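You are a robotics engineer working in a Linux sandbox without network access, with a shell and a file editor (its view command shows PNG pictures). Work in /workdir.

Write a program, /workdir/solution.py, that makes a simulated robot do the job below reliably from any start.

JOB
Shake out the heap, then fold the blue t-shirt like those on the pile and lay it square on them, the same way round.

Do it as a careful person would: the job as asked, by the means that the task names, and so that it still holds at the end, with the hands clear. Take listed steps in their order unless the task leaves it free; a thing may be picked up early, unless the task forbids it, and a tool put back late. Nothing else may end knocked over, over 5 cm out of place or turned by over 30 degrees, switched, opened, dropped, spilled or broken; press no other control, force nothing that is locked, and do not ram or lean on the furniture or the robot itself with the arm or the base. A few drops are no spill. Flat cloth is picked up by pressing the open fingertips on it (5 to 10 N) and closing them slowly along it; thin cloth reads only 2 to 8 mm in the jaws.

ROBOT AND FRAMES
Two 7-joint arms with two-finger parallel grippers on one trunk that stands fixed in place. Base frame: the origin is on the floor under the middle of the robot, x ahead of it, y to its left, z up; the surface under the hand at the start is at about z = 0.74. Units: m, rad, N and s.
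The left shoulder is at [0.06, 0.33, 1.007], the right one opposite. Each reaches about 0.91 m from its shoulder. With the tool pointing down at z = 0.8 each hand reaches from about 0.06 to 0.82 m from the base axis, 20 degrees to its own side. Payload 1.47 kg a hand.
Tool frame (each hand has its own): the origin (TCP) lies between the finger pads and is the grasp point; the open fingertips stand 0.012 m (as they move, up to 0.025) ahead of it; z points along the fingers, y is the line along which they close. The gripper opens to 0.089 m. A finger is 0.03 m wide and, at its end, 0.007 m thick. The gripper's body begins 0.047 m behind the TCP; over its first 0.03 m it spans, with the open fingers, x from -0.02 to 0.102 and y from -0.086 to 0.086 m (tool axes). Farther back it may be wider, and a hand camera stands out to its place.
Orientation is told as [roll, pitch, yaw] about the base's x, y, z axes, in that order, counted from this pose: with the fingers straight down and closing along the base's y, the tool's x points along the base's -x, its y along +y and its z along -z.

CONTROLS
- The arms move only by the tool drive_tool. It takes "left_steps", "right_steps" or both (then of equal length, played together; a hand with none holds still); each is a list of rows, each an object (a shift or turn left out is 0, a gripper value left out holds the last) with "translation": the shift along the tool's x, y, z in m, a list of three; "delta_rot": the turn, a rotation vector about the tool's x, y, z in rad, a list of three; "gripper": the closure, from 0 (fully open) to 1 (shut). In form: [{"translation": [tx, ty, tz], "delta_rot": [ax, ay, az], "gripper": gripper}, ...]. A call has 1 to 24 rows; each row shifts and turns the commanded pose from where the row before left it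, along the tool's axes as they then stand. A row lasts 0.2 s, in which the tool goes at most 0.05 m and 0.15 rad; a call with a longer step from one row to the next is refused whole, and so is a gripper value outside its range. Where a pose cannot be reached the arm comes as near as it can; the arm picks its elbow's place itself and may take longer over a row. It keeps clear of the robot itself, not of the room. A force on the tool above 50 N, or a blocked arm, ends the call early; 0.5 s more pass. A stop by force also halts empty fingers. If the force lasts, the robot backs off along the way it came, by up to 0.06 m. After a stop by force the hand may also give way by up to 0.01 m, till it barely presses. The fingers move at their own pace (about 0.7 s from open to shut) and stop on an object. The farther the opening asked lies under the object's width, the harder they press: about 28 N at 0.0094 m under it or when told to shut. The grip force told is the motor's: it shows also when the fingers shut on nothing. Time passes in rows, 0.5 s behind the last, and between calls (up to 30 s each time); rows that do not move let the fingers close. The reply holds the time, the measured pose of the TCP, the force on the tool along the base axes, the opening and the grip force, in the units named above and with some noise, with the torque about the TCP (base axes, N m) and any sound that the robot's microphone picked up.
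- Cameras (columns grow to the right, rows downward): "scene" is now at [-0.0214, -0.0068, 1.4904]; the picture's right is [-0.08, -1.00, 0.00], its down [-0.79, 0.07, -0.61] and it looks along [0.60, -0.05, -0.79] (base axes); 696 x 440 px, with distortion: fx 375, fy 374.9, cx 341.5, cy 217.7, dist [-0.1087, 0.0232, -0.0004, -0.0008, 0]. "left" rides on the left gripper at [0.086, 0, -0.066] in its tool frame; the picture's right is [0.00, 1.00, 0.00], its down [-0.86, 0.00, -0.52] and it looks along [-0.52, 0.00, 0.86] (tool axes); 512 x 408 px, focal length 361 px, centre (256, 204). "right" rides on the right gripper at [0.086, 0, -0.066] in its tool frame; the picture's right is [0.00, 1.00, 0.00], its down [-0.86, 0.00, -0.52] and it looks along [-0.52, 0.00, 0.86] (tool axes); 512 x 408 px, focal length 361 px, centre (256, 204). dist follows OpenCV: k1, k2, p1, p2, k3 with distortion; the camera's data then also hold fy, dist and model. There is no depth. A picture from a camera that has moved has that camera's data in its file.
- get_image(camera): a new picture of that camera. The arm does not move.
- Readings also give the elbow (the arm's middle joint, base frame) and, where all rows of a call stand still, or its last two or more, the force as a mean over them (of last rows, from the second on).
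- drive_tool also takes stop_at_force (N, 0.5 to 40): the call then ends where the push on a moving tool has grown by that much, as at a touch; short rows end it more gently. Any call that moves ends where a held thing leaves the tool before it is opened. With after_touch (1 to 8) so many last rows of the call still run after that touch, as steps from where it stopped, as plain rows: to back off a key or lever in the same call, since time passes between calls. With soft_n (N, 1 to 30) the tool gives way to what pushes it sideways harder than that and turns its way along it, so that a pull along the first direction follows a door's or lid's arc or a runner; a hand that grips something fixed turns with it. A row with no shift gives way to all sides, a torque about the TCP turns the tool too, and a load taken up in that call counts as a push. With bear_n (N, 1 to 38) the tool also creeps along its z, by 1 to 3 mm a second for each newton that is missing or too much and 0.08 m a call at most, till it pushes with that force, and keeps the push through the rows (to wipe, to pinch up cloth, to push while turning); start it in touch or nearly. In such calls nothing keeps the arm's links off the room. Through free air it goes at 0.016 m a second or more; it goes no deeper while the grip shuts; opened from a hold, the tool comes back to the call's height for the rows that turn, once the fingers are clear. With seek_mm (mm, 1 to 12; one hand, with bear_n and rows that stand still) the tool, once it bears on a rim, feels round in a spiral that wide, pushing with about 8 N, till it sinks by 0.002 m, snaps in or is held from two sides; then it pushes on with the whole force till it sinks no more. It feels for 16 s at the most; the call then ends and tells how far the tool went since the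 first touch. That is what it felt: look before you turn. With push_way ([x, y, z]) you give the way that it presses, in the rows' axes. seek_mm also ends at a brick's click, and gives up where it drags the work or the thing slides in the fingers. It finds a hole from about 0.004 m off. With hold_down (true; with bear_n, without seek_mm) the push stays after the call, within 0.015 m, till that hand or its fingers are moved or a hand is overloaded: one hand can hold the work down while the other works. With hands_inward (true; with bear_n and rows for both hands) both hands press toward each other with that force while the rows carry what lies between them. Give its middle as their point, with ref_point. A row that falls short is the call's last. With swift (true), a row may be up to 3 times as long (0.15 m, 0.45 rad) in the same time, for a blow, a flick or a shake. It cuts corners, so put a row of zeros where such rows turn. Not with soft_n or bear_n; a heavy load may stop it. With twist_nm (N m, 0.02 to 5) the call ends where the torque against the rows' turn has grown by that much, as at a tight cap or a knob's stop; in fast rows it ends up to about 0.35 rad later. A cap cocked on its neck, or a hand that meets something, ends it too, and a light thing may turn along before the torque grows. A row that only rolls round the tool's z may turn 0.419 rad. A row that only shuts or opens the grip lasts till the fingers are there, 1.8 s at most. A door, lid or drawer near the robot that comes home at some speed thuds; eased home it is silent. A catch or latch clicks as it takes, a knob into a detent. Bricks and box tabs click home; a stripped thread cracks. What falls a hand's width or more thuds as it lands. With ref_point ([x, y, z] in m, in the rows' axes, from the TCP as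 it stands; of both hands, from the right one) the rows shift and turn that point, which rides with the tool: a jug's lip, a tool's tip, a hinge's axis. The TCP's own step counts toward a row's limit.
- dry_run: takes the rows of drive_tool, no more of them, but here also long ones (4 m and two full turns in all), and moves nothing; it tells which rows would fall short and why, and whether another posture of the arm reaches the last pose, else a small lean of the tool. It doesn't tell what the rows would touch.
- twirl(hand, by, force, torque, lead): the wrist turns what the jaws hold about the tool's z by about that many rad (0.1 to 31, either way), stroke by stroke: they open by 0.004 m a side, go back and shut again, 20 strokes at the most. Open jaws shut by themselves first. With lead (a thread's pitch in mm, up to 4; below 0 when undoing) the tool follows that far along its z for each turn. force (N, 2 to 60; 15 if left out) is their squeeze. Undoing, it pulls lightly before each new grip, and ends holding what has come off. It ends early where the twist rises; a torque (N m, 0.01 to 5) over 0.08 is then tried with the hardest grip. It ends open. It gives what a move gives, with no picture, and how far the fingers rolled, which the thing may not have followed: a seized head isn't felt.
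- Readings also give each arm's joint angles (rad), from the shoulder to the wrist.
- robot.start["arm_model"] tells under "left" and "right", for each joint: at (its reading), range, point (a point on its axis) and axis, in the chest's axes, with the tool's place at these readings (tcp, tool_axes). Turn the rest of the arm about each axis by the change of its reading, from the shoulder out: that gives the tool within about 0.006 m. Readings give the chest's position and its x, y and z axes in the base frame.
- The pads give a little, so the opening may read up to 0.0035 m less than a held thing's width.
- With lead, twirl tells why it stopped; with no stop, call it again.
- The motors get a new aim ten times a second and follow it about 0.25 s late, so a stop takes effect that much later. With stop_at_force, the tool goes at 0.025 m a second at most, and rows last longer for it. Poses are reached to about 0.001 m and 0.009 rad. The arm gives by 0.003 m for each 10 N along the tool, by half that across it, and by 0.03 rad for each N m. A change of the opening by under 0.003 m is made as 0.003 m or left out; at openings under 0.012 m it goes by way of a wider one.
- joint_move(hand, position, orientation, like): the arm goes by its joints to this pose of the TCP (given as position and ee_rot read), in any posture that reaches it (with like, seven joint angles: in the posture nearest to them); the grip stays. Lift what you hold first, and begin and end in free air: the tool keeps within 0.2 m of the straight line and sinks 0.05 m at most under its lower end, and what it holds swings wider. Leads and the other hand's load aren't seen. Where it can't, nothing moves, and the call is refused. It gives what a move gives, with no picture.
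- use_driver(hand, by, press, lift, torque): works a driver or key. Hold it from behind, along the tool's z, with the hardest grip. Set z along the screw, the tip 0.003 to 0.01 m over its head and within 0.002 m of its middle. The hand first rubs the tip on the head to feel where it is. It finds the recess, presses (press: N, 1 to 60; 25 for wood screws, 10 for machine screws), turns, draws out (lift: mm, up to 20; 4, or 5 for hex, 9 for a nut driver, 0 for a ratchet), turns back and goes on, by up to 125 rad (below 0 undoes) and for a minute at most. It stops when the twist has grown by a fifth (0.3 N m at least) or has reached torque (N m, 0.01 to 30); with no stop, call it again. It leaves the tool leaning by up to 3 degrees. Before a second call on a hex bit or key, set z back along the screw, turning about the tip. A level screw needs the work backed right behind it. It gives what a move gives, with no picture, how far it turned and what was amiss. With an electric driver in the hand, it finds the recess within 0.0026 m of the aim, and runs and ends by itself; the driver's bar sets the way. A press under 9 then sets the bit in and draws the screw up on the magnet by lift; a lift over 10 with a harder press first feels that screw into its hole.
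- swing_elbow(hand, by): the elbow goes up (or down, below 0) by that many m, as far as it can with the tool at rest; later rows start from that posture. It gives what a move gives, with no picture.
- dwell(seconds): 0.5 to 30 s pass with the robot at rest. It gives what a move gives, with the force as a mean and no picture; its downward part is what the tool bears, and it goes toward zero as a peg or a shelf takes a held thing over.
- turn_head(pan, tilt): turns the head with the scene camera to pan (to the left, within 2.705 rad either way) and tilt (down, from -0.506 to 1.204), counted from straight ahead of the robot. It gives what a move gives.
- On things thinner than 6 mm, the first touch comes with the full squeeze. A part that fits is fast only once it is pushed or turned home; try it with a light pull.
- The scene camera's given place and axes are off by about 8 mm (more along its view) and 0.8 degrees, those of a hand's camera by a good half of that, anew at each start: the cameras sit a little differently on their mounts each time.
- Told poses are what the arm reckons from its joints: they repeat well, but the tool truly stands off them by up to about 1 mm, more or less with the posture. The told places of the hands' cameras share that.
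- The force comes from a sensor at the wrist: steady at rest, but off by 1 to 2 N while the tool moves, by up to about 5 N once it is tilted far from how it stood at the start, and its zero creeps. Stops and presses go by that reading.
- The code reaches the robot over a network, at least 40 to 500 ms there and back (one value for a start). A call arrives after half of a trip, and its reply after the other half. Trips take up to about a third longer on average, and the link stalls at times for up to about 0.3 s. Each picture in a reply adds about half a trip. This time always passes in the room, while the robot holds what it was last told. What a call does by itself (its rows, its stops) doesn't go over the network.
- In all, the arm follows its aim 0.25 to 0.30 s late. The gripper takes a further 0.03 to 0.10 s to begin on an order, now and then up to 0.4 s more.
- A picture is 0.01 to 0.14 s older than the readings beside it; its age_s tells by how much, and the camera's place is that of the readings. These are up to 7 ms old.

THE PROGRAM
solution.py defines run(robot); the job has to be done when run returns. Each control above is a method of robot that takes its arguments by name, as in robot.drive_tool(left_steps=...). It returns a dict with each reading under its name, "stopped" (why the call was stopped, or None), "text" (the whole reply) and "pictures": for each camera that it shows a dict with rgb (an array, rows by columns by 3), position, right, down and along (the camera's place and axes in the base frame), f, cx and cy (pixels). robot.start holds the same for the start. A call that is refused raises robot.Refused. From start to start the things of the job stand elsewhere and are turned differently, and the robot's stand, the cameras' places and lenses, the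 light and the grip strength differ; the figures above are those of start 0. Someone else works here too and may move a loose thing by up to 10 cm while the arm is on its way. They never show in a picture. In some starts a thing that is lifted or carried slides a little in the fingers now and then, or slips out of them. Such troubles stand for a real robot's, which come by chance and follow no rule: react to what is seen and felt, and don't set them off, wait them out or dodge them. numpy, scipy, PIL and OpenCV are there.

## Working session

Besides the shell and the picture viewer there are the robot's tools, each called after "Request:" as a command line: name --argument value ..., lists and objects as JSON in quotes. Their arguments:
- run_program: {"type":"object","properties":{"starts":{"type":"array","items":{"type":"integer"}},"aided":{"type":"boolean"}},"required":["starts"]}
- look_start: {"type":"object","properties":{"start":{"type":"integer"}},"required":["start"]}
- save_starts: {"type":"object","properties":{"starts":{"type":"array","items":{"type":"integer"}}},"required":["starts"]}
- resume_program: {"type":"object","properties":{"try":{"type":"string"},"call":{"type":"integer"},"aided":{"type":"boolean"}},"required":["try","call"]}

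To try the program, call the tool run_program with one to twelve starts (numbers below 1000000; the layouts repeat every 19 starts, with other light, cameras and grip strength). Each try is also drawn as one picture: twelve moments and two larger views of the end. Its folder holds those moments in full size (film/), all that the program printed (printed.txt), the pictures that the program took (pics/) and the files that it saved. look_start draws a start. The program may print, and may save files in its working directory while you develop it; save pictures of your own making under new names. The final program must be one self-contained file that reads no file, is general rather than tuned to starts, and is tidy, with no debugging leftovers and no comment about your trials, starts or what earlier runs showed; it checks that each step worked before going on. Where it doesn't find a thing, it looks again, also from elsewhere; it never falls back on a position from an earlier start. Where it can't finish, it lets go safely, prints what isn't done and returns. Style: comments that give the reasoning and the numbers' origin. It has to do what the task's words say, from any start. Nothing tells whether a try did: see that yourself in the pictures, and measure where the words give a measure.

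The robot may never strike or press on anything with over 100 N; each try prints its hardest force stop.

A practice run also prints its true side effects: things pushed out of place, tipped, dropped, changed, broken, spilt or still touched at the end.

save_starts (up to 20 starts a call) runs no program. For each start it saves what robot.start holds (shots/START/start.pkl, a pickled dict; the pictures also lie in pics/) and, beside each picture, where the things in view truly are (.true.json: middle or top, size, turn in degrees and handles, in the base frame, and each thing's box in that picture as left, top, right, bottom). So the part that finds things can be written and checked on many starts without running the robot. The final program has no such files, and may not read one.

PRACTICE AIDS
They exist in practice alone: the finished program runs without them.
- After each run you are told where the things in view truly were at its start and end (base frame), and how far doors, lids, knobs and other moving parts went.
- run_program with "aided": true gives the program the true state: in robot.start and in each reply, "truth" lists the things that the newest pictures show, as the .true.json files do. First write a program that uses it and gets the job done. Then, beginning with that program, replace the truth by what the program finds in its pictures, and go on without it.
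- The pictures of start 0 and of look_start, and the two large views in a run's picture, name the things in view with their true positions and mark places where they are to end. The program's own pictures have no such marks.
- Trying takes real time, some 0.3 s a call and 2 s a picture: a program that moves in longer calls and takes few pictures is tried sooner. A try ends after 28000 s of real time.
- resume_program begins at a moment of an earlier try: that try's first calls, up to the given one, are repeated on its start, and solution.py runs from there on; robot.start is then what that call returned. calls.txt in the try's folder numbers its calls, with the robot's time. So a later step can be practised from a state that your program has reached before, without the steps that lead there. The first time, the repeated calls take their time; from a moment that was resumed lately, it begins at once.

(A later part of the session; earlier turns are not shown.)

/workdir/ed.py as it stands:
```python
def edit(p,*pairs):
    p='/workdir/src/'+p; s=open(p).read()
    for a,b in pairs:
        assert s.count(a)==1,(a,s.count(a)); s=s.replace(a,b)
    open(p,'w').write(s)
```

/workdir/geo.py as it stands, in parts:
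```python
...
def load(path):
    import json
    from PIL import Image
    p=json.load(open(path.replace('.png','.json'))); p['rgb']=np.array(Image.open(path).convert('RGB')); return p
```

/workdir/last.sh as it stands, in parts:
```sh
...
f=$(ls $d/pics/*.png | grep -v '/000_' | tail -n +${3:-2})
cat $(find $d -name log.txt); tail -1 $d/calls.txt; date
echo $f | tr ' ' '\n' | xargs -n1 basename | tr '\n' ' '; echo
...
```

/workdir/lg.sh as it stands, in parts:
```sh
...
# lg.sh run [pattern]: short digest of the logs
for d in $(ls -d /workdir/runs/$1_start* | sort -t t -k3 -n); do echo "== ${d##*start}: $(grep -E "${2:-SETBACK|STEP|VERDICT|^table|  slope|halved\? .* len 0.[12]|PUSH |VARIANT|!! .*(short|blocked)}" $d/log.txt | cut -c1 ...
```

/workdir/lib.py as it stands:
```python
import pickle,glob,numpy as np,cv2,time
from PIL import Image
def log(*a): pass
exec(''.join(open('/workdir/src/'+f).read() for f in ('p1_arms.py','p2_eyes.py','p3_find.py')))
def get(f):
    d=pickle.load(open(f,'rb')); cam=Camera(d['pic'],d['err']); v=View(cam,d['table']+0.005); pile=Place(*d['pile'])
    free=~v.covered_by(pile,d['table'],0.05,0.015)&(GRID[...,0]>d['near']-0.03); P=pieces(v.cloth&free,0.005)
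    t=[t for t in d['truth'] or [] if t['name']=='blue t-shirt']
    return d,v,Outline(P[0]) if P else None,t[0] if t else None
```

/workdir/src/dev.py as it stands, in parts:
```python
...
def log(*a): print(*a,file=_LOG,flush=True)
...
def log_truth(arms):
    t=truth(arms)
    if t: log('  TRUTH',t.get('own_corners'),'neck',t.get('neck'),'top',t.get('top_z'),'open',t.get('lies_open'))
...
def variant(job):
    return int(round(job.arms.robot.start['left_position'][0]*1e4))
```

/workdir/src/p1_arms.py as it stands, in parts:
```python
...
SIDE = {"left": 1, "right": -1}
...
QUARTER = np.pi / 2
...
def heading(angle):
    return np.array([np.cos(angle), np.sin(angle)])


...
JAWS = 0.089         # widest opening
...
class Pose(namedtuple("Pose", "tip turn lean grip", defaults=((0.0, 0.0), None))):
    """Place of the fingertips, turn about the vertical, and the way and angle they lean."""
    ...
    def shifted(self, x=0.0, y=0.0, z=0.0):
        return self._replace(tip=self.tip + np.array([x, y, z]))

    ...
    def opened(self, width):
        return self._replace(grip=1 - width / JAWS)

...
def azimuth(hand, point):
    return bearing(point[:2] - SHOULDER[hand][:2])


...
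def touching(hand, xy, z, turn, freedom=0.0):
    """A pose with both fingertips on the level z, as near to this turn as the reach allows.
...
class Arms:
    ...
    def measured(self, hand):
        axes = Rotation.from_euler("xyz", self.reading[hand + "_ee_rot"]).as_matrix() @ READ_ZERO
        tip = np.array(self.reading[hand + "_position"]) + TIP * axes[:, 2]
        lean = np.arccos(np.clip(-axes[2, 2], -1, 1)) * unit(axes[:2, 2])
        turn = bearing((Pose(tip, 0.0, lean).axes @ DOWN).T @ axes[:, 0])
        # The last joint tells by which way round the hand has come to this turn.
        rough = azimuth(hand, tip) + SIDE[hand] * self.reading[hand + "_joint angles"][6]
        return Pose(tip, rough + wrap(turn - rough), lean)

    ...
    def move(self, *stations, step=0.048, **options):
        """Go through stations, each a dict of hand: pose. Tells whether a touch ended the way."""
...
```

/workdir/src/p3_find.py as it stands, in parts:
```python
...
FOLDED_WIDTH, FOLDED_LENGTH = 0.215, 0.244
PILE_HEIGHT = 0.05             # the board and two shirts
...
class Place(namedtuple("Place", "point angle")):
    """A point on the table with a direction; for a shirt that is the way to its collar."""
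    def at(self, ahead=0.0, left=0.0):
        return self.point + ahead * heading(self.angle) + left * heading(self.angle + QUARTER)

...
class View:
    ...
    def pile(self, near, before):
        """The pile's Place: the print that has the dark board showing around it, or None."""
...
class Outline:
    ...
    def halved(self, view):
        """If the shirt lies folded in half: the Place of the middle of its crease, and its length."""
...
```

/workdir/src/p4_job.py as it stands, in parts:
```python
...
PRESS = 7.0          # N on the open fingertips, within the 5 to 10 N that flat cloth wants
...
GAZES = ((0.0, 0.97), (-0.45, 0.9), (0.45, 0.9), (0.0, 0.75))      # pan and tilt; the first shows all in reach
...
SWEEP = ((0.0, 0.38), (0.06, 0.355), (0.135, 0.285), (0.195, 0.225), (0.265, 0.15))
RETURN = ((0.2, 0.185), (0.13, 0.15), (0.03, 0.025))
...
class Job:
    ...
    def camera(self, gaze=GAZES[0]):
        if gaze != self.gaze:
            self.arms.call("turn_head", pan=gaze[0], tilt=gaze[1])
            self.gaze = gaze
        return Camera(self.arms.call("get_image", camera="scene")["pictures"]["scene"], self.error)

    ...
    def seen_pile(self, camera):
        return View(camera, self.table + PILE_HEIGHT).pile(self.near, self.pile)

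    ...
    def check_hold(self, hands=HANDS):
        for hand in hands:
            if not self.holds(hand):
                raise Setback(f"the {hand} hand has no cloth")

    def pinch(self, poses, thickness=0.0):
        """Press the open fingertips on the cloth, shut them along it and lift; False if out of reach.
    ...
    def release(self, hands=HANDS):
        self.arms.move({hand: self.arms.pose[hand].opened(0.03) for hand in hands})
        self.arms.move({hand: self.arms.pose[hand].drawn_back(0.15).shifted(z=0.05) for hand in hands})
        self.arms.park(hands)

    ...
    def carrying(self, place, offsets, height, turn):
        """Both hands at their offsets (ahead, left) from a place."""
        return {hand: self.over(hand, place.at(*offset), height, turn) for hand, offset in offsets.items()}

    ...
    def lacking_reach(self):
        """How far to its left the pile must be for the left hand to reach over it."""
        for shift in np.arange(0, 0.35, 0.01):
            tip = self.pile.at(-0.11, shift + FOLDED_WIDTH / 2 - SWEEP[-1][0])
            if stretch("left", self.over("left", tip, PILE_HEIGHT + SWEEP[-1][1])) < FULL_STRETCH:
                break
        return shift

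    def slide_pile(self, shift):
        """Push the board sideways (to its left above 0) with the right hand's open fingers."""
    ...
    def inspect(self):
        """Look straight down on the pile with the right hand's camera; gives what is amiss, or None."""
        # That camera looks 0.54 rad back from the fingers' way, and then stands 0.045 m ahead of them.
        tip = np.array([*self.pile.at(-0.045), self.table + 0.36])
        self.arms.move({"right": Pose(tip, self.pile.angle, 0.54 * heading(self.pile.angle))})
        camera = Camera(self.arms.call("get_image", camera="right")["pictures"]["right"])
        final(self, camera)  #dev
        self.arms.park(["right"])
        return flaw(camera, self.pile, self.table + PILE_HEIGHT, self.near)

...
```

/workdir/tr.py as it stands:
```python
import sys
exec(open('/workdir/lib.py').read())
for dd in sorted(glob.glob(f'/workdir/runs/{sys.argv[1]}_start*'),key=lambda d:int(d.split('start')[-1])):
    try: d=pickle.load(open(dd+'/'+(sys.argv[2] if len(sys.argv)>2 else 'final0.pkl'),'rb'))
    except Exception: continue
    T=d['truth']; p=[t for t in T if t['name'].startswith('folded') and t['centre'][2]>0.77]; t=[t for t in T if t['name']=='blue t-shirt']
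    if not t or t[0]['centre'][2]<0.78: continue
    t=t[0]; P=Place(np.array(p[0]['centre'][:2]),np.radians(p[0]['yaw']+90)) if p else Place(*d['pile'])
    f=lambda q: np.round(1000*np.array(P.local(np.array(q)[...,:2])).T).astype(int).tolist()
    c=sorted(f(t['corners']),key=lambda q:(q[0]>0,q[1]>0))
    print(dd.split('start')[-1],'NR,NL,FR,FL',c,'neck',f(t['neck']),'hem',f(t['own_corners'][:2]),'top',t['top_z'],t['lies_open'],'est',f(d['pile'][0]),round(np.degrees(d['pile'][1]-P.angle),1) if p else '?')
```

View /workdir/pics/s.png

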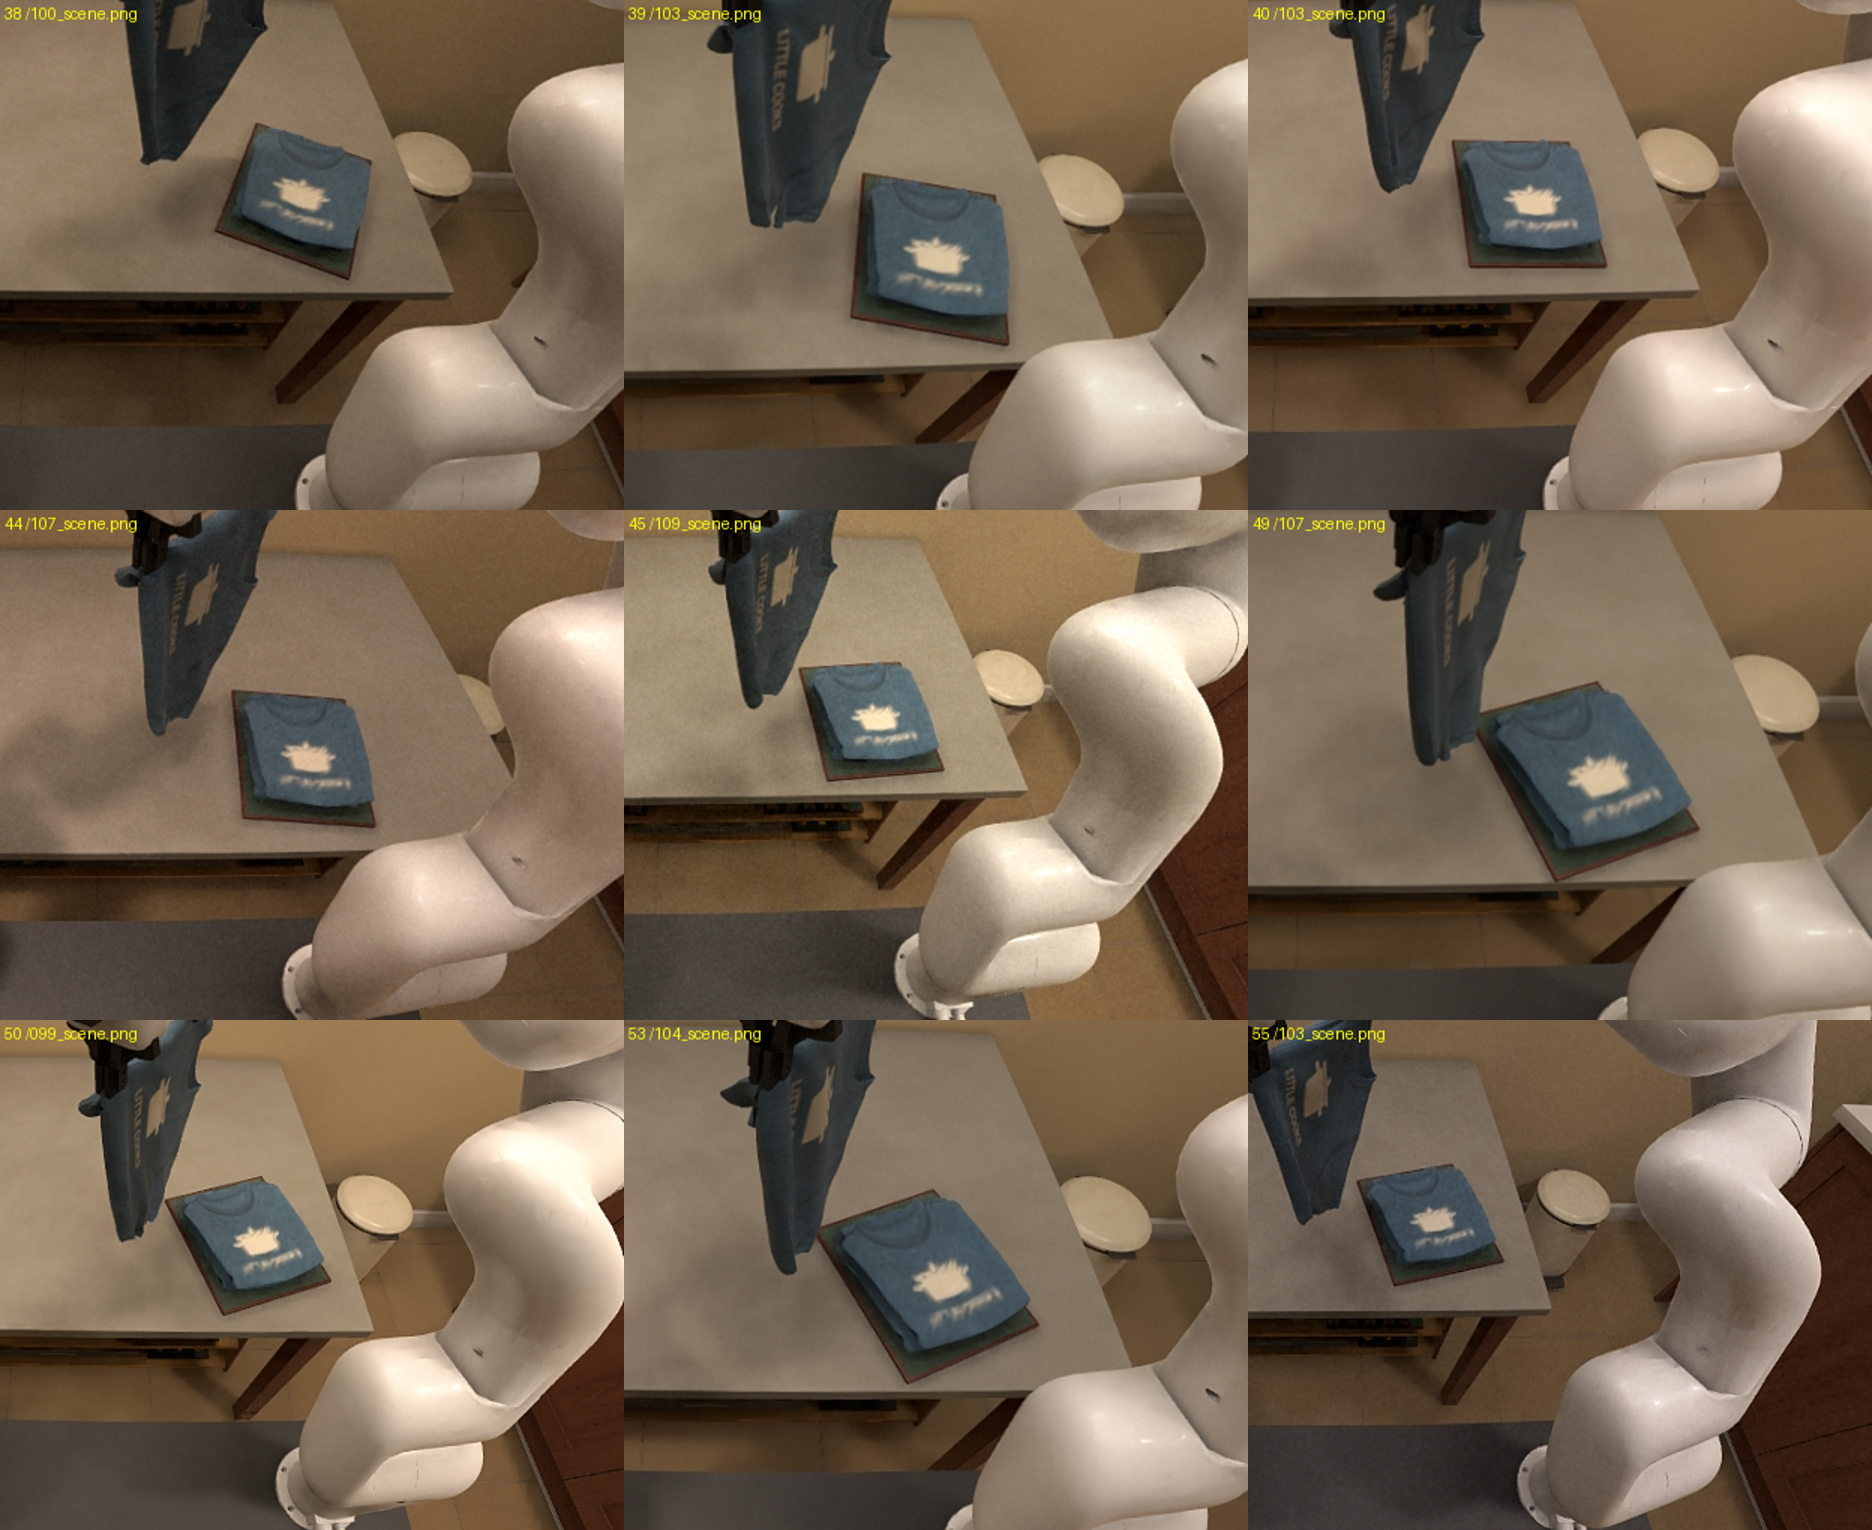

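```bash
cd /workdir; cat ed.py; ls runs/030_start44/film; cat > res.py <<'E'
"""res.py RUN: table of the states at the last look with a shirt, for resuming (src/states.py)"""
import sys,glob,pickle,re,numpy as np,os,ast
f='/workdir/src/states.py'
S=ast.literal_eval(open(f).read().split('=',1)[1]) if os.path.exists(f) else {}
for d in sorted(glob.glob(f'/workdir/runs/{sys.argv[1]}_start*')):
    calls=[l.split() for l in open(d+'/calls.txt') if l[0].isdigit()]
    out=[]
    for k,lf in enumerate(sorted(glob.glob(d+'/look*.pkl'))):
        p=pickle.load(open(lf,'rb'))
    key=np.round(p['pic']['position'],4).tolist()
    L=open(d+'/log.txt').read().split('\n')
    times=[];last=0
    for l in L:
        m=re.match(r'   t=([\d.]+)|   park \w+ ([\d.]+)',l)
        if m: last=float(m.group(1) or m.group(2))
        if l.startswith('LOOK'): times.append(last)
    pushed=sum(float(l.split()[1])+0.015 for l in L if l.startswith('PUSH '))
    for k,t in enumerate(times):
        c=next(c for c in calls if float(c[1])>=t and c[3]=='get_image')
        p=pickle.load(open(d+f'/look{k:02d}.pkl','rb'))
        out.append(c[0])
        if k>=len(times)-3: S[f"{p['pic']['f']:.1f}/{p['pic']['cx']:.1f}/{float(c[1]):.0f}"]=(np.round(p['err'],5).tolist(),round(float(p['table']),5),round(float(p['near']),4),np.round(p['pile'][0],4).tolist(),round(float(p['pile'][1]),4),pushed if k==len(times)-1 else 0)
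    print(d.split('/')[-1],'looks at calls',' '.join(out),'pushed',round(pushed,3))
open(f,'w').write('STATES='+repr(S)+'\n')
E
python3 res.py 030; wc -c src/states.py
```

```text
def edit(p,*pairs):
    p='/workdir/src/'+p; s=open(p).read()
    for a,b in pairs:
        assert s.count(a)==1,(a,s.count(a)); s=s.replace(a,b)
    open(p,'w').write(s)
00_0s.png
01_18s.png
02_31s.png
03_54s.png
04_70s.png
05_102s.png
06_119s.png
07_146s.png
08_164s.png
09_200s.png
10_222s.png
11_266s.png
030_start38 looks at calls 17 27 41 58 70 pushed 0
030_start39 looks at calls 17 27 43 60 73 pushed 0
030_start40 looks at calls 17 25 39 56 67 73 pushed 0.025
030_start42 looks at calls 17 28 42 60 72 pushed 0
030_start44 looks at calls 17 28 42 58 70 76 pushed 0.185
030_start45 looks at calls 17 28 42 61 74 80 pushed 0.035
030_start49 looks at calls 17 25 39 57 70 76 pushed 0.115
030_start50 looks at calls 17 25 39 56 69 pushed 0
030_start52 looks at calls 17 25 41 58 71 pushed 0
030_start53 looks at calls 17 25 39 56 68 74 pushed 0.065
030_start54 looks at calls 17 28 42 60 71 pushed 0
030_start55 looks at calls 17 27 42 61 73 pushed 0
4455 src/states.py
```

```bash
cd /workdir; python3 - <<'E'
from ed import edit
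edit('p4_job.py',("self.arms.move({\"right\": Pose(tip, self.pile.angle, 0.54 * heading(self.pile.angle))})","self.arms.move({\"right\": Pose(tip, self.pile.angle, 0.54 * heading(self.pile.angle)).opened(JAWS)})"))
E
cat >> src/dev.py <<'E'
_prep=Job.prepare
def _prepare(job):
    s=job.arms.robot.start
    if s['clock']<1: return _prep(job)
    p=s['pictures']['scene']; pre=f"{p['f']:.1f}/{p['cx']:.1f}/"
    k=min((k for k in STATES if k.startswith(pre)),key=lambda k:abs(float(k.split('/')[-1])-s['clock']))
    e,job.table,job.near,pt,an,job.pushed=STATES[k]; job.error=np.array(e); job.pile=Place(np.array(pt),an); job.gaze=GAZES[0]
    if NO_BACK: job.pushed=0
Job.prepare=_prepare
NO_BACK=True
E
cat > b.sh <<'E'
#!/bin/bash
# b.sh [extra...] : join the parts and the dev hooks into solution.py
cd /workdir/src; cat p1_arms.py p2_eyes.py p3_find.py p4_job.py dev.py states.py "$@" > ../solution.py; python3 -m py_compile ../solution.py
E
cat > src/x1.py <<'E'
V=dict(film=False,held_l=0.013,fold=0.1015,sweep=SWEEP,ret=RETURN,shake=0,lift_l=0.0,lean=None,taut=0.001,press=7.0)
def _over_pile(self,pile,offsets,right,height,dl=0.0,dh=0.0):
    place = Place(pile.at(0, FOLDED_WIDTH / 2 - right), pile.angle)
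    poses = self.carrying(place, offsets, PILE_HEIGHT + height, pile.angle)
    left, rp = poses["left"], poses["right"]
    left=left._replace(tip=left.tip+np.array([*(dl*heading(pile.angle+QUARTER)),dh]))
    way=heading(azimuth("left", left.tip))
    if V['lean'] is not None and np.linalg.norm(left.lean)<0.7: way=heading(pile.angle-QUARTER+V['lean'])
    return {"left": left._replace(lean=max(np.linalg.norm(left.lean), 0.7) * way),
            "right": rp._replace(lean=rp.lean + min(2 * height, 0.3) * heading(pile.angle + QUARTER))}
def fold_onto_pile(self, view, shirt):
    global PRESS
    crease, length = shirt.halved(view)
    if not crease or not -2.0 < crease.angle < 0.3: return False
    if (shift := self.lacking_reach()) > 0:
        log('PUSH', shift); self.slide_pile(shift + 0.015); return True
    if 'pick' in V: V.update(V['pick'](self)); 
    log('VARIANT',V.get('name'))
    held = {"left": V['held_l'], "right": length - 0.043}; fold=V['fold']; PRESS=V['press']
    if not self.pinch({hand: touching(hand, crease.at(ahead, fold), self.table + 0.003, crease.angle) for hand, ahead in held.items()}): return False
    offsets = {hand: np.array([ahead - length / 2 - V['taut'] * SIDE[hand], 0]) for hand, ahead in held.items()}
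    middle = crease.at(length / 2)
    halfway = (middle + self.pile.at(0, FOLDED_WIDTH / 2)) / 2
    self.arms.move(*(self.carrying(Place(point, angle), offsets, height, angle) for point, angle, height in (
        (crease.at(length / 2, 0.7 * fold), crease.angle, 0.15), (middle, crease.angle, 0.33),
        (halfway, (crease.angle + self.pile.angle) / 2, 0.43))))
    self.check_hold()
    if V['shake']:
        rest = dict(self.arms.pose); dip = {h: p.shifted(z=-V['shake']) for h, p in rest.items()}
        self.arms.move(*[dip, rest] * 3, step=0.14, swift=True)
    self.pile = self.seen_pile(self.camera()) or self.pile
    if V['film']:
        for st in (*V['sweep'],*V['ret']):
            self.arms.move(_over_pile(self,self.pile,offsets,*st),step=0.04); self.camera(); log_truth(self.arms)
    else:
        self.arms.move(*(_over_pile(self,self.pile, offsets, *station) for station in V['sweep']), step=0.04)
        self.arms.move(*(_over_pile(self,self.pile, offsets, *station) for station in V['ret']), step=0.035)
    self.check_hold()
    self.release()
    return True
Job.fold_onto_pile=fold_onto_pile
E
echo "V.update(film=True)" > src/v.py; ./b.sh x1.py v.py
```

```text
(no output)
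```

Request:
resume_program --try "030_start44" --call 76 --aided true

```text
start 44: the program ran to its end; ended at 255 s after 31 calls; force stops 0; side effects: class board was pushed out of place; picture: runs/031_start44/film.png
truly, at the start (base frame, m): blue t-shirt middle [0.549, -0.273, 0.775], its own corners (two of the hem, then the upper outer ends) [[0.574, -0.333, 0.741], [0.526, -0.283, 0.741], [0.558, -0.166, 0.741], [0.587, -0.249, 0.741]], the middle of its top edge [0.571, -0.257, 0.816], 17% lying open; folded blue t-shirt middle [0.437, -0.57, 0.78], turned -94.0 degrees; folded blue t-shirt middle [0.447, -0.57, 0.759], turned -97.0 degrees; shirt board middle [0.443, -0.567, 0.744], turned -95.0 degrees
truly, at the end (base frame, m): blue t-shirt middle [0.435, -0.388, 0.803], its own corners (two of the hem, then the upper outer ends) [[0.561, -0.345, 0.792], [0.52, -0.393, 0.792], [0.442, -0.381, 0.791], [0.463, -0.417, 0.802]], the middle of its top edge [0.561, -0.4, 0.794], 29% lying open; folded blue t-shirt middle [0.453, -0.382, 0.78], turned -94.0 degrees; folded blue t-shirt middle [0.462, -0.382, 0.759], turned -97.0 degrees; shirt board middle [0.459, -0.379, 0.744], turned -95.0 degrees
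Done: the shirt lies folded on the pile.
```

```bash
cd /workdir; ls runs | tail -3
```

```text
030_start54
030_start55
031_start44
```

```bash
cd /workdir; ls runs/031_start44/pics | grep png | tr '\n' ' '; grep -E "TRUTH|t=" runs/031_start44/log.txt | cut -c1-200 | tail -28; python3 - <<'E'
import glob
from PIL import Image,ImageDraw
pics=sorted(glob.glob('runs/031_start44/pics/*_scene.png'))[-10:]
ims=[]
for f in pics[:9]:
    i=Image.open(f).crop((340,100,620,330)); ImageDraw.Draw(i).text((3,3),f'{f[-14:]}',fill=(255,255,0)); ims.append(i.resize((630,517),Image.LANCZOS))
W=Image.new('RGB',(630*3,517*3))
for k,i in enumerate(ims): W.paste(i.point(lambda v:min(255,v*1.4)),((k%3)*630,(k//3)*517))
W.save('pics/s.png')
E
```

```text
101_scene.png 102_scene.png 109_scene.png 111_scene.png 113_scene.png 115_scene.png 117_scene.png 119_scene.png 121_scene.png 123_scene.png 125_scene.png 130_scene.png 132_right.png   TRUTH [[0.691, -0.099, 0.742], [0.366, -0.088, 0.742], [0.326, 0.012, 0.741], [0.734, 0.03, 0.742]] neck [0.525, -0.116, 0.742] top 0.774 open 0.5
   t=212.0/1159 | l [0.622, 0.111, 0.768] tn -1.57 ln 0.00 e 1 F [0.8, -0.1, -0.3] w 40.1 | r [0.624, -0.082, 0.769] tn -1.57 ln 0.00 e 2 F [-0.4, 0.3, 0.4] w 40.1
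   t=213.0/1167 | l [0.622, 0.111, 0.744] tn -1.57 ln 0.00 e 2 F [-0.4, 0.1, 6.8] w 40.1 | r [0.625, -0.081, 0.743] tn -1.57 ln 0.00 e 2 F [0.7, 0.3, 7.0] w 40.1
   t=214.6/1187 | l [0.623, 0.11, 0.746] tn -1.57 ln 0.00 e 3 F [0.4, 0.5, 4.6] w 7.6 | r [0.624, -0.082, 0.746] tn -1.57 ln 0.01 e 3 F [0.2, 0.7, 2.7] w 6.8
   t=216.6/1215 | l [0.622, 0.111, 0.812] tn -1.57 ln 0.00 e 2 F [0.4, -0.8, -0.3] w 6.8 | r [0.624, -0.082, 0.814] tn -1.57 ln 0.00 e 1 F [-0.6, 0.6, 0.1] w 6.5
   t=220.7/1252 | l [0.416, -0.054, 1.17] tn -0.83 ln 0.04 e 1 F [1.0, -0.6, -0.4] w 6.5 | r [0.548, -0.198, 1.17] tn -0.83 ln 0.00 e 0 F [-0.8, 0.2, -0.3] w 6.5
   t=225.2/1286 | l [0.349, -0.266, 1.17] tn -0.08 ln 0.70 e 1 F [2.5, -0.7, 0.1] w 6.1 | r [0.544, -0.282, 1.17] tn -0.08 ln 0.30 e 1 F [-1.3, 0.5, 0.2] w 6.5
  TRUTH [[0.563, -0.27, 1.117], [0.538, -0.254, 0.904], [0.455, -0.309, 0.827], [0.476, -0.253, 1.03]] neck [0.572, -0.291, 1.085] top 1.186 open 0.1
   t=226.8/1297 | l [0.344, -0.325, 1.146] tn -0.07 ln 0.70 e 2 F [2.2, -0.4, 0.6] w 6.1 | r [0.539, -0.342, 1.146] tn -0.08 ln 0.30 e 1 F [-1.0, 1.3, 1.1] w 6.5
  TRUTH [[0.558, -0.331, 1.092], [0.532, -0.33, 0.876], [0.448, -0.396, 0.804], [0.473, -0.305, 1.005]] neck [0.566, -0.354, 1.059] top 1.161 open 0.12
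   t=228.5/1310 | l [0.338, -0.4, 1.075] tn -0.08 ln 0.70 e 2 F [2.2, -0.5, 0.2] w 6.1 | r [0.533, -0.417, 1.075] tn -0.08 ln 0.30 e 1 F [-1.3, 0.5, 0.0] w 6.5
  TRUTH [[0.552, -0.403, 1.022], [0.527, -0.378, 0.809], [0.442, -0.381, 0.791], [0.467, -0.382, 0.934]] neck [0.561, -0.422, 0.99] top 1.091 open 0.09
   t=231.2/1332 | l [0.334, -0.46, 1.017] tn -0.08 ln 0.76 e 2 F [2.9, -1.0, -0.5] w 6.1 | r [0.529, -0.476, 1.015] tn -0.08 ln 0.30 e 1 F [-1.5, 0.6, 0.4] w 6.5
  TRUTH [[0.548, -0.464, 0.961], [0.519, -0.389, 0.793], [0.442, -0.381, 0.791], [0.46, -0.447, 0.874]] neck [0.556, -0.485, 0.93] top 1.031 open 0.13
   t=233.7/1355 | l [0.328, -0.53, 0.941] tn -0.08 ln 1.24 e 2 F [3.3, -0.9, 0.1] w 4.7 | r [0.523, -0.546, 0.94] tn -0.09 ln 0.30 e 1 F [-1.7, 0.5, 0.5] w 6.5
  TRUTH [[0.541, -0.534, 0.886], [0.521, -0.399, 0.798], [0.442, -0.381, 0.791], [0.457, -0.501, 0.803]] neck [0.548, -0.547, 0.856] top 0.957 open 0.2
   t=235.7/1381 | l [0.332, -0.465, 0.976] tn -0.08 ln 0.72 e 2 F [2.1, -0.5, -0.5] w 4.4 | r [0.528, -0.481, 0.975] tn -0.09 ln 0.30 e 1 F [-0.7, 0.3, 0.4] w 6.5
  TRUTH [[0.547, -0.471, 0.922], [0.521, -0.396, 0.797], [0.442, -0.381, 0.791], [0.46, -0.463, 0.833]] neck [0.554, -0.499, 0.891] top 0.991 open 0.16
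   t=238.2/1437 | l [0.338, -0.396, 0.94] tn -0.08 ln 0.70 e 2 F [1.6, -0.6, 0.4] w 4.4 | r [0.534, -0.411, 0.94] tn -0.08 ln 0.30 e 0 F [-1.1, 0.3, 0.2] w 6.5
  TRUTH [[0.553, -0.403, 0.887], [0.521, -0.396, 0.796], [0.442, -0.381, 0.791], [0.462, -0.419, 0.805]] neck [0.558, -0.456, 0.864] top 0.956 open 0.17
   t=240.4/1472 | l [0.346, -0.296, 0.816] tn -0.08 ln 0.70 e 2 F [2.1, -1.0, 0.8] w 4.4 | r [0.543, -0.312, 0.815] tn -0.08 ln 0.05 e 1 F [-1.7, 0.5, 0.5] w 6.5
  TRUTH [[0.561, -0.345, 0.792], [0.52, -0.393, 0.792], [0.442, -0.381, 0.791], [0.463, -0.416, 0.802]] neck [0.562, -0.399, 0.798] top 0.837 open 0.28
   t=242.8/1497 | l [0.345, -0.296, 0.815] tn -0.08 ln 0.69 e 3 F [1.2, -0.8, 0.6] w 30.4 | r [0.542, -0.311, 0.815] tn -0.08 ln 0.05 e 1 F [-0.6, 0.2, 0.4] w 30.4
   t=244.7/1504 | l [0.306, -0.207, 0.979] tn -0.08 ln 0.70 e 2 F [2.0, 0.3, 0.3] w 30.4 | r [0.542, -0.319, 1.016] tn -0.08 ln 0.05 e 2 F [-0.8, 0.4, 0.9] w 30.4
   t=252.0/1516 | r [0.41, -0.377, 1.098] tn -0.08 ln 0.53 e 2 F [-1.0, 0.2, 0.8] w 88.7
  TRUTH [[0.561, -0.345, 0.792], [0.52, -0.393, 0.792], [0.442, -0.381, 0.791], [0.463, -0.417, 0.802]] neck [0.561, -0.4, 0.794] top 0.836 open 0.29
```

View /workdir/pics/s.png

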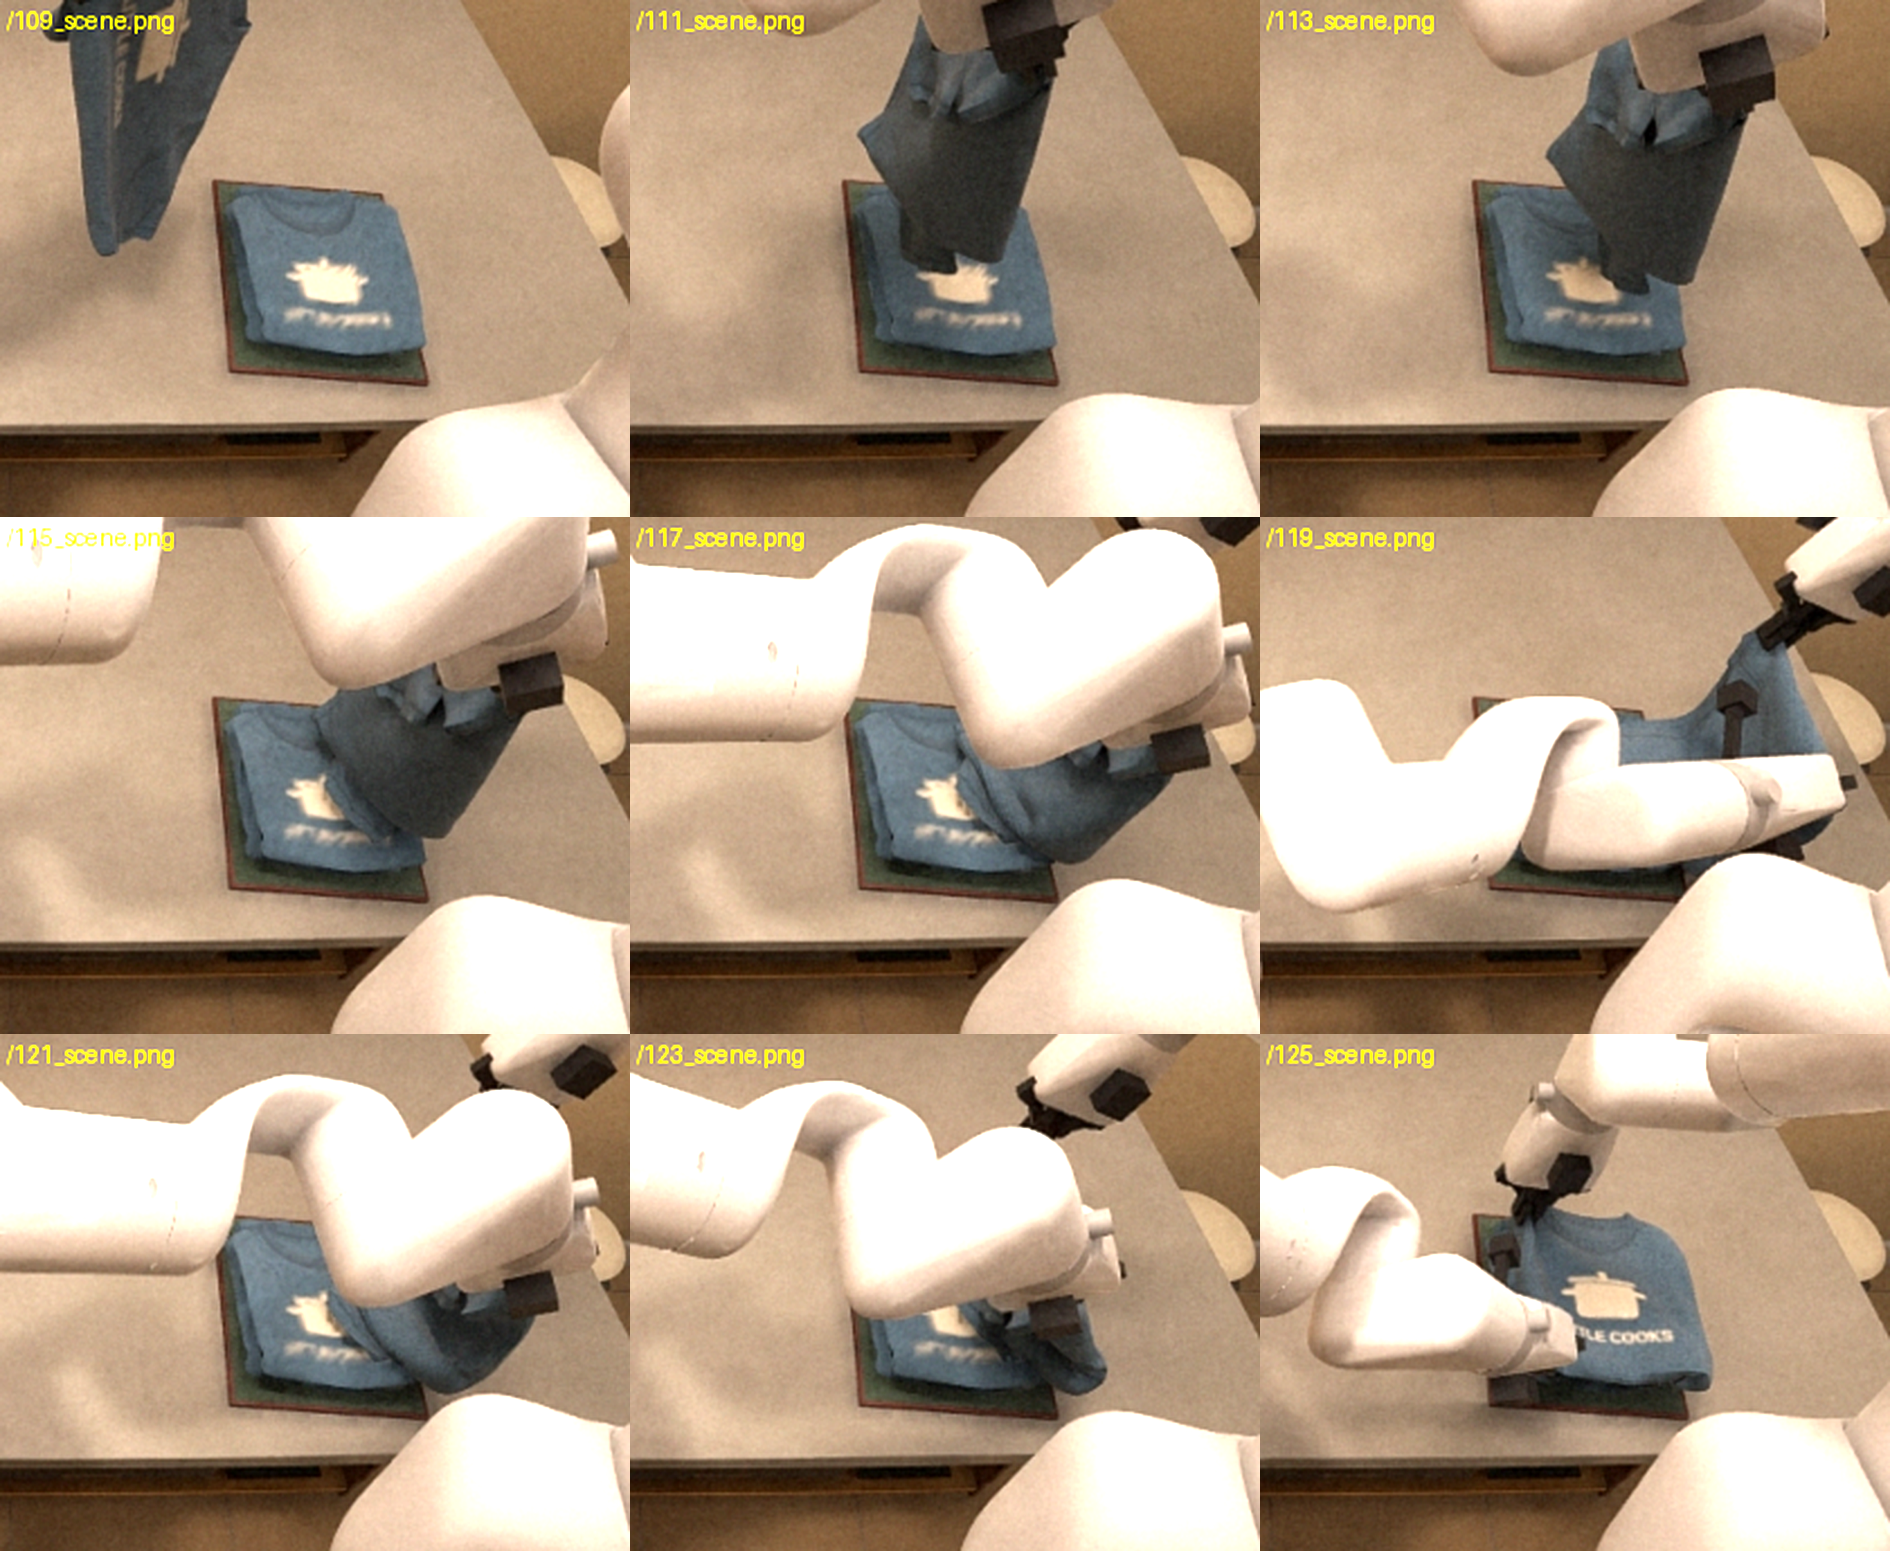

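```bash
cd /workdir; cat > src/v.py <<'E'
V.update(film=True,sweep=((0.0, 0.38,0.02), (0.06, 0.355,0.045), (0.135, 0.285,0.05), (0.195, 0.225,0.05), (0.265, 0.15,0.04)),
 ret=((0.2, 0.185,0.03), (0.13, 0.15,0.015), (0.022, 0.025)))
E
./b.sh x1.py v.py; cat > film.py <<'E'
import glob,sys
from PIL import Image,ImageDraw
pics=sorted(glob.glob(f'runs/{sys.argv[1]}/pics/*_scene.png'))[-9:]
ims=[]
for f in pics[1:5]+pics[6:]:
    i=Image.open(f).crop((360,120,600,320)); ImageDraw.Draw(i).text((3,3),f'{f[-14:]}',fill=(255,255,0)); ims.append(i.resize((432,360),Image.LANCZOS).point(lambda v:min(255,v*1.4)))
ims.append(Image.open(sorted(glob.glob(f'runs/{sys.argv[1]}/pics/*_right.png'))[-1]).resize((432,360)))
W=Image.new('RGB',(432*4,360*2))
for k,i in enumerate(ims): W.paste(i,((k%4)*432,(k//4)*360))
W.save('pics/s.png')
E
```

```text
(no output)
```

Request:
resume_program --try "030_start44" --call 76 --aided true

```text
start 44: the program ran to its end; ended at 250 s after 31 calls; force stops 0; side effects: class board was pushed out of place; picture: runs/032_start44/film.png
truly, at the start (base frame, m): blue t-shirt middle [0.549, -0.273, 0.775], its own corners (two of the hem, then the upper outer ends) [[0.574, -0.333, 0.741], [0.526, -0.283, 0.741], [0.558, -0.166, 0.741], [0.587, -0.249, 0.741]], the middle of its top edge [0.571, -0.257, 0.816], 17% lying open; folded blue t-shirt middle [0.437, -0.57, 0.78], turned -94.0 degrees; folded blue t-shirt middle [0.447, -0.57, 0.759], turned -97.0 degrees; shirt board middle [0.443, -0.567, 0.744], turned -95.0 degrees
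truly, at the end (base frame, m): blue t-shirt middle [0.439, -0.374, 0.804], its own corners (two of the hem, then the upper outer ends) [[0.563, -0.339, 0.792], [0.534, -0.375, 0.792], [0.45, -0.353, 0.791], [0.468, -0.413, 0.802]], the middle of its top edge [0.564, -0.39, 0.795], 27% lying open; folded blue t-shirt middle [0.453, -0.382, 0.78], turned -94.0 degrees; folded blue t-shirt middle [0.462, -0.382, 0.759], turned -97.0 degrees; shirt board middle [0.459, -0.379, 0.744], turned -95.0 degrees
Done: the shirt lies folded on the pile.
```

```bash
cd /workdir; python3 film.py 032_start44; python3 tr.py 031; python3 tr.py 032
```

```text
44 NR,NL,FR,FL [[-131, -101], [-121, 91], [88, -113], [102, 97]] neck [109, -10] hem [[105, 44], [68, -6]] top 0.836 0.29 est [1, 0] -0.5
44 NR,NL,FR,FL [[-125, -71], [-119, 99], [81, -111], [104, 106]] neck [111, 0] hem [[107, 51], [80, 13]] top 0.836 0.27 est [1, 0] -0.4
```

View /workdir/pics/s.png

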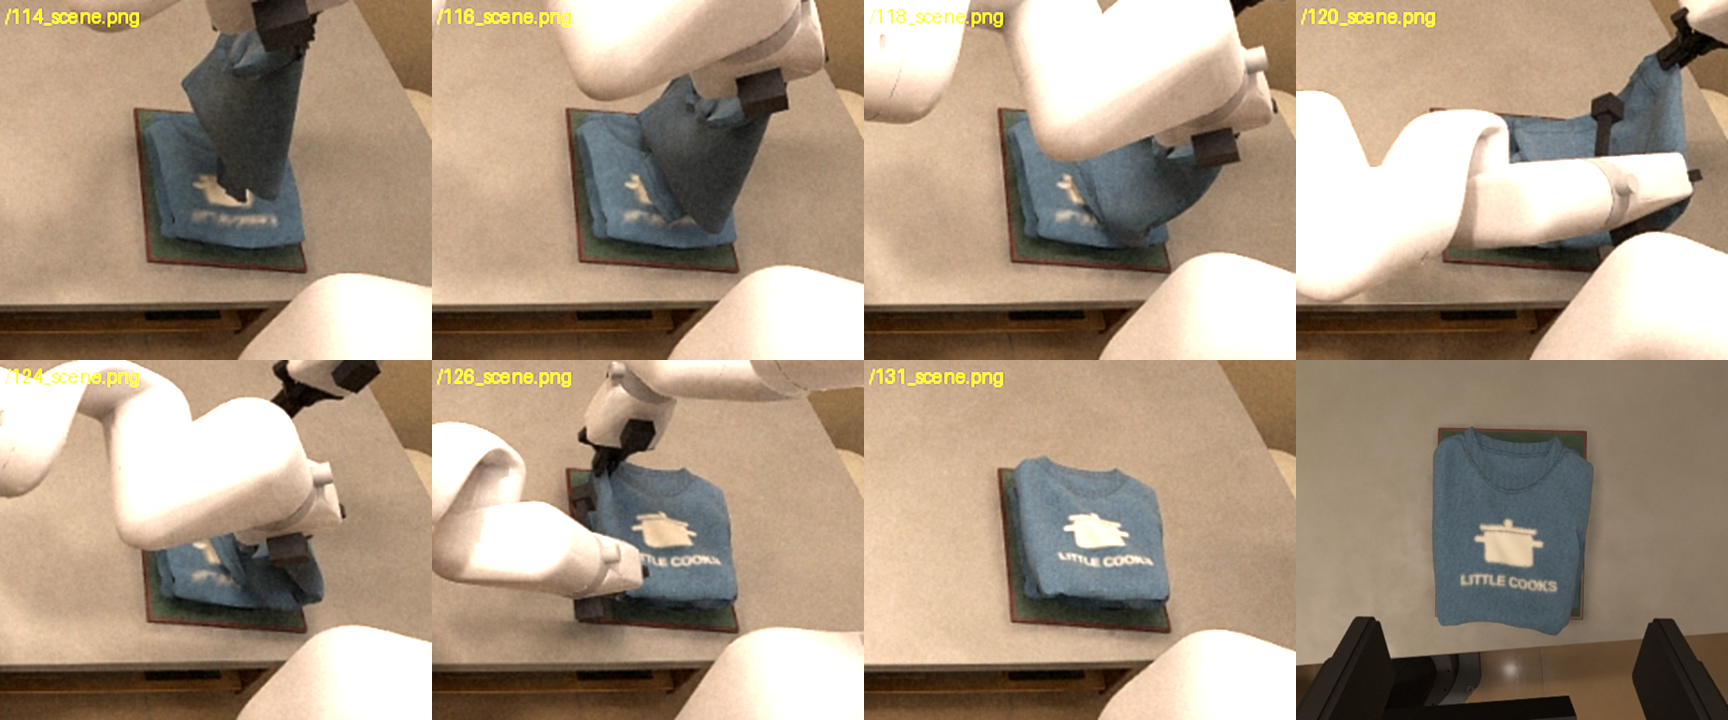

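```bash
cd /workdir; python3 - <<'E'
from PIL import Image
i=Image.open('runs/032_start44/film.png'); print(i.size); w,h=i.size
i.crop((0,int(h*0.55),w,h)).save('pics/s.png')
E
python3 - <<'E'
import pickle
d=pickle.load(open('/workdir/runs/032_start44/final0.pkl','rb'))
for t in d['truth']: print(t)
E
```

```text
(1280, 1000)
{'name': 'blue t-shirt', 'centre': [0.439, -0.374, 0.804], 'corners': [[0.323, -0.444, 0.811], [0.526, -0.498, 0.795], [0.564, -0.284, 0.795], [0.341, -0.275, 0.818]], 'top_z': 0.836, 'own_corners': [[0.563, -0.339, 0.792], [0.534, -0.375, 0.792], [0.45, -0.353, 0.791], [0.468, -0.413, 0.802]], 'lies_open': 0.27, 'neck': [0.564, -0.39, 0.795]}
{'name': 'folded blue t-shirt', 'centre': [0.453, -0.382, 0.78], 'size': [0.215, 0.244, 0.021], 'yaw': -94.0, 'tilt': 0, 'foot_top_z': [0.77, 0.79]}
{'name': 'folded blue t-shirt', 'centre': [0.462, -0.382, 0.759], 'size': [0.215, 0.244, 0.021], 'yaw': -97.0, 'tilt': 0, 'foot_top_z': [0.747, 0.771]}
{'name': 'shirt board', 'centre': [0.459, -0.379, 0.744], 'size': [0.23, 0.28, 0.009], 'yaw': -95.0, 'tilt': 0, 'foot_top_z': [0.74, 0.749]}
```

View /workdir/pics/s.png

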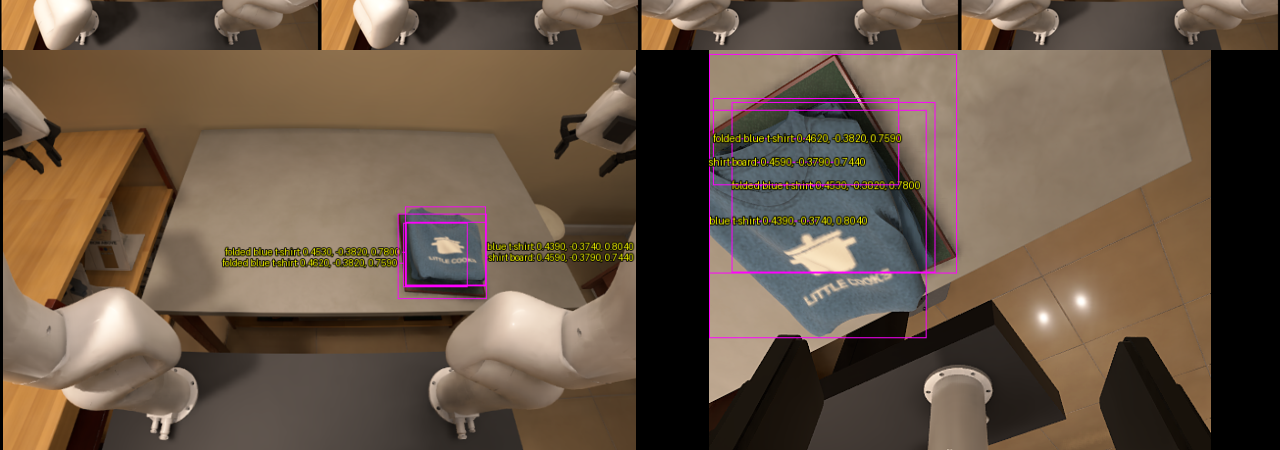

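```bash
cd /workdir; cat > src/v.py <<'E'
import os
def pick(job):
    r=np.random.default_rng(variant(job)); dl=float(r.choice([0.02,0.03,0.04])); sh=float(r.choice([0,0.05]))
    log('CWD',os.getcwd())
    return dict(name=f'dl{dl} sh{sh}',shake=sh,ahead=0.006,
      sweep=((0.0, 0.38,0.4*dl), (0.06, 0.355,0.9*dl), (0.135, 0.285,dl), (0.195, 0.225,dl), (0.265, 0.15,0.5*dl)),
      ret=((0.2, 0.185,0.5*dl), (0.13, 0.15,0.3*dl), (0.022, 0.025)))
V['pick']=pick
_insp=Job.inspect
def inspect(self):
    r=_insp(self)
    p=self.pile
    for a,l in ((-0.095,-0.06),(-0.095,0.06),(-0.095,0.0),(-0.02,0.08),(-0.02,-0.08)):
        pose=touching('right',p.at(a,l),self.table+PILE_HEIGHT,p.angle+(0 if a<-0.05 else QUARTER),0.6)
        if pose is None: continue
        pose=pose.opened(0.03)
        self.arms.move({'right':pose.shifted(z=0.15)},{'right':pose.shifted(z=0.045)})
        self.arms.move({'right':pose.shifted(z=-0.002)},stop_at_force=8)
        self.arms.move({'right':pose.shifted(z=0.15)})
    return _insp(self)
Job.inspect=inspect
NO_BACK=False
E
python3 - <<'E'
from ed import edit
edit('x1.py',("place = Place(pile.at(0, FOLDED_WIDTH / 2 - right), pile.angle)","place = Place(pile.at(V.get('ahead',0)*min(1,0.4+height*4), FOLDED_WIDTH / 2 - right), pile.angle)"))
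E
./b.sh x1.py v.py
```

```text
(no output)
```

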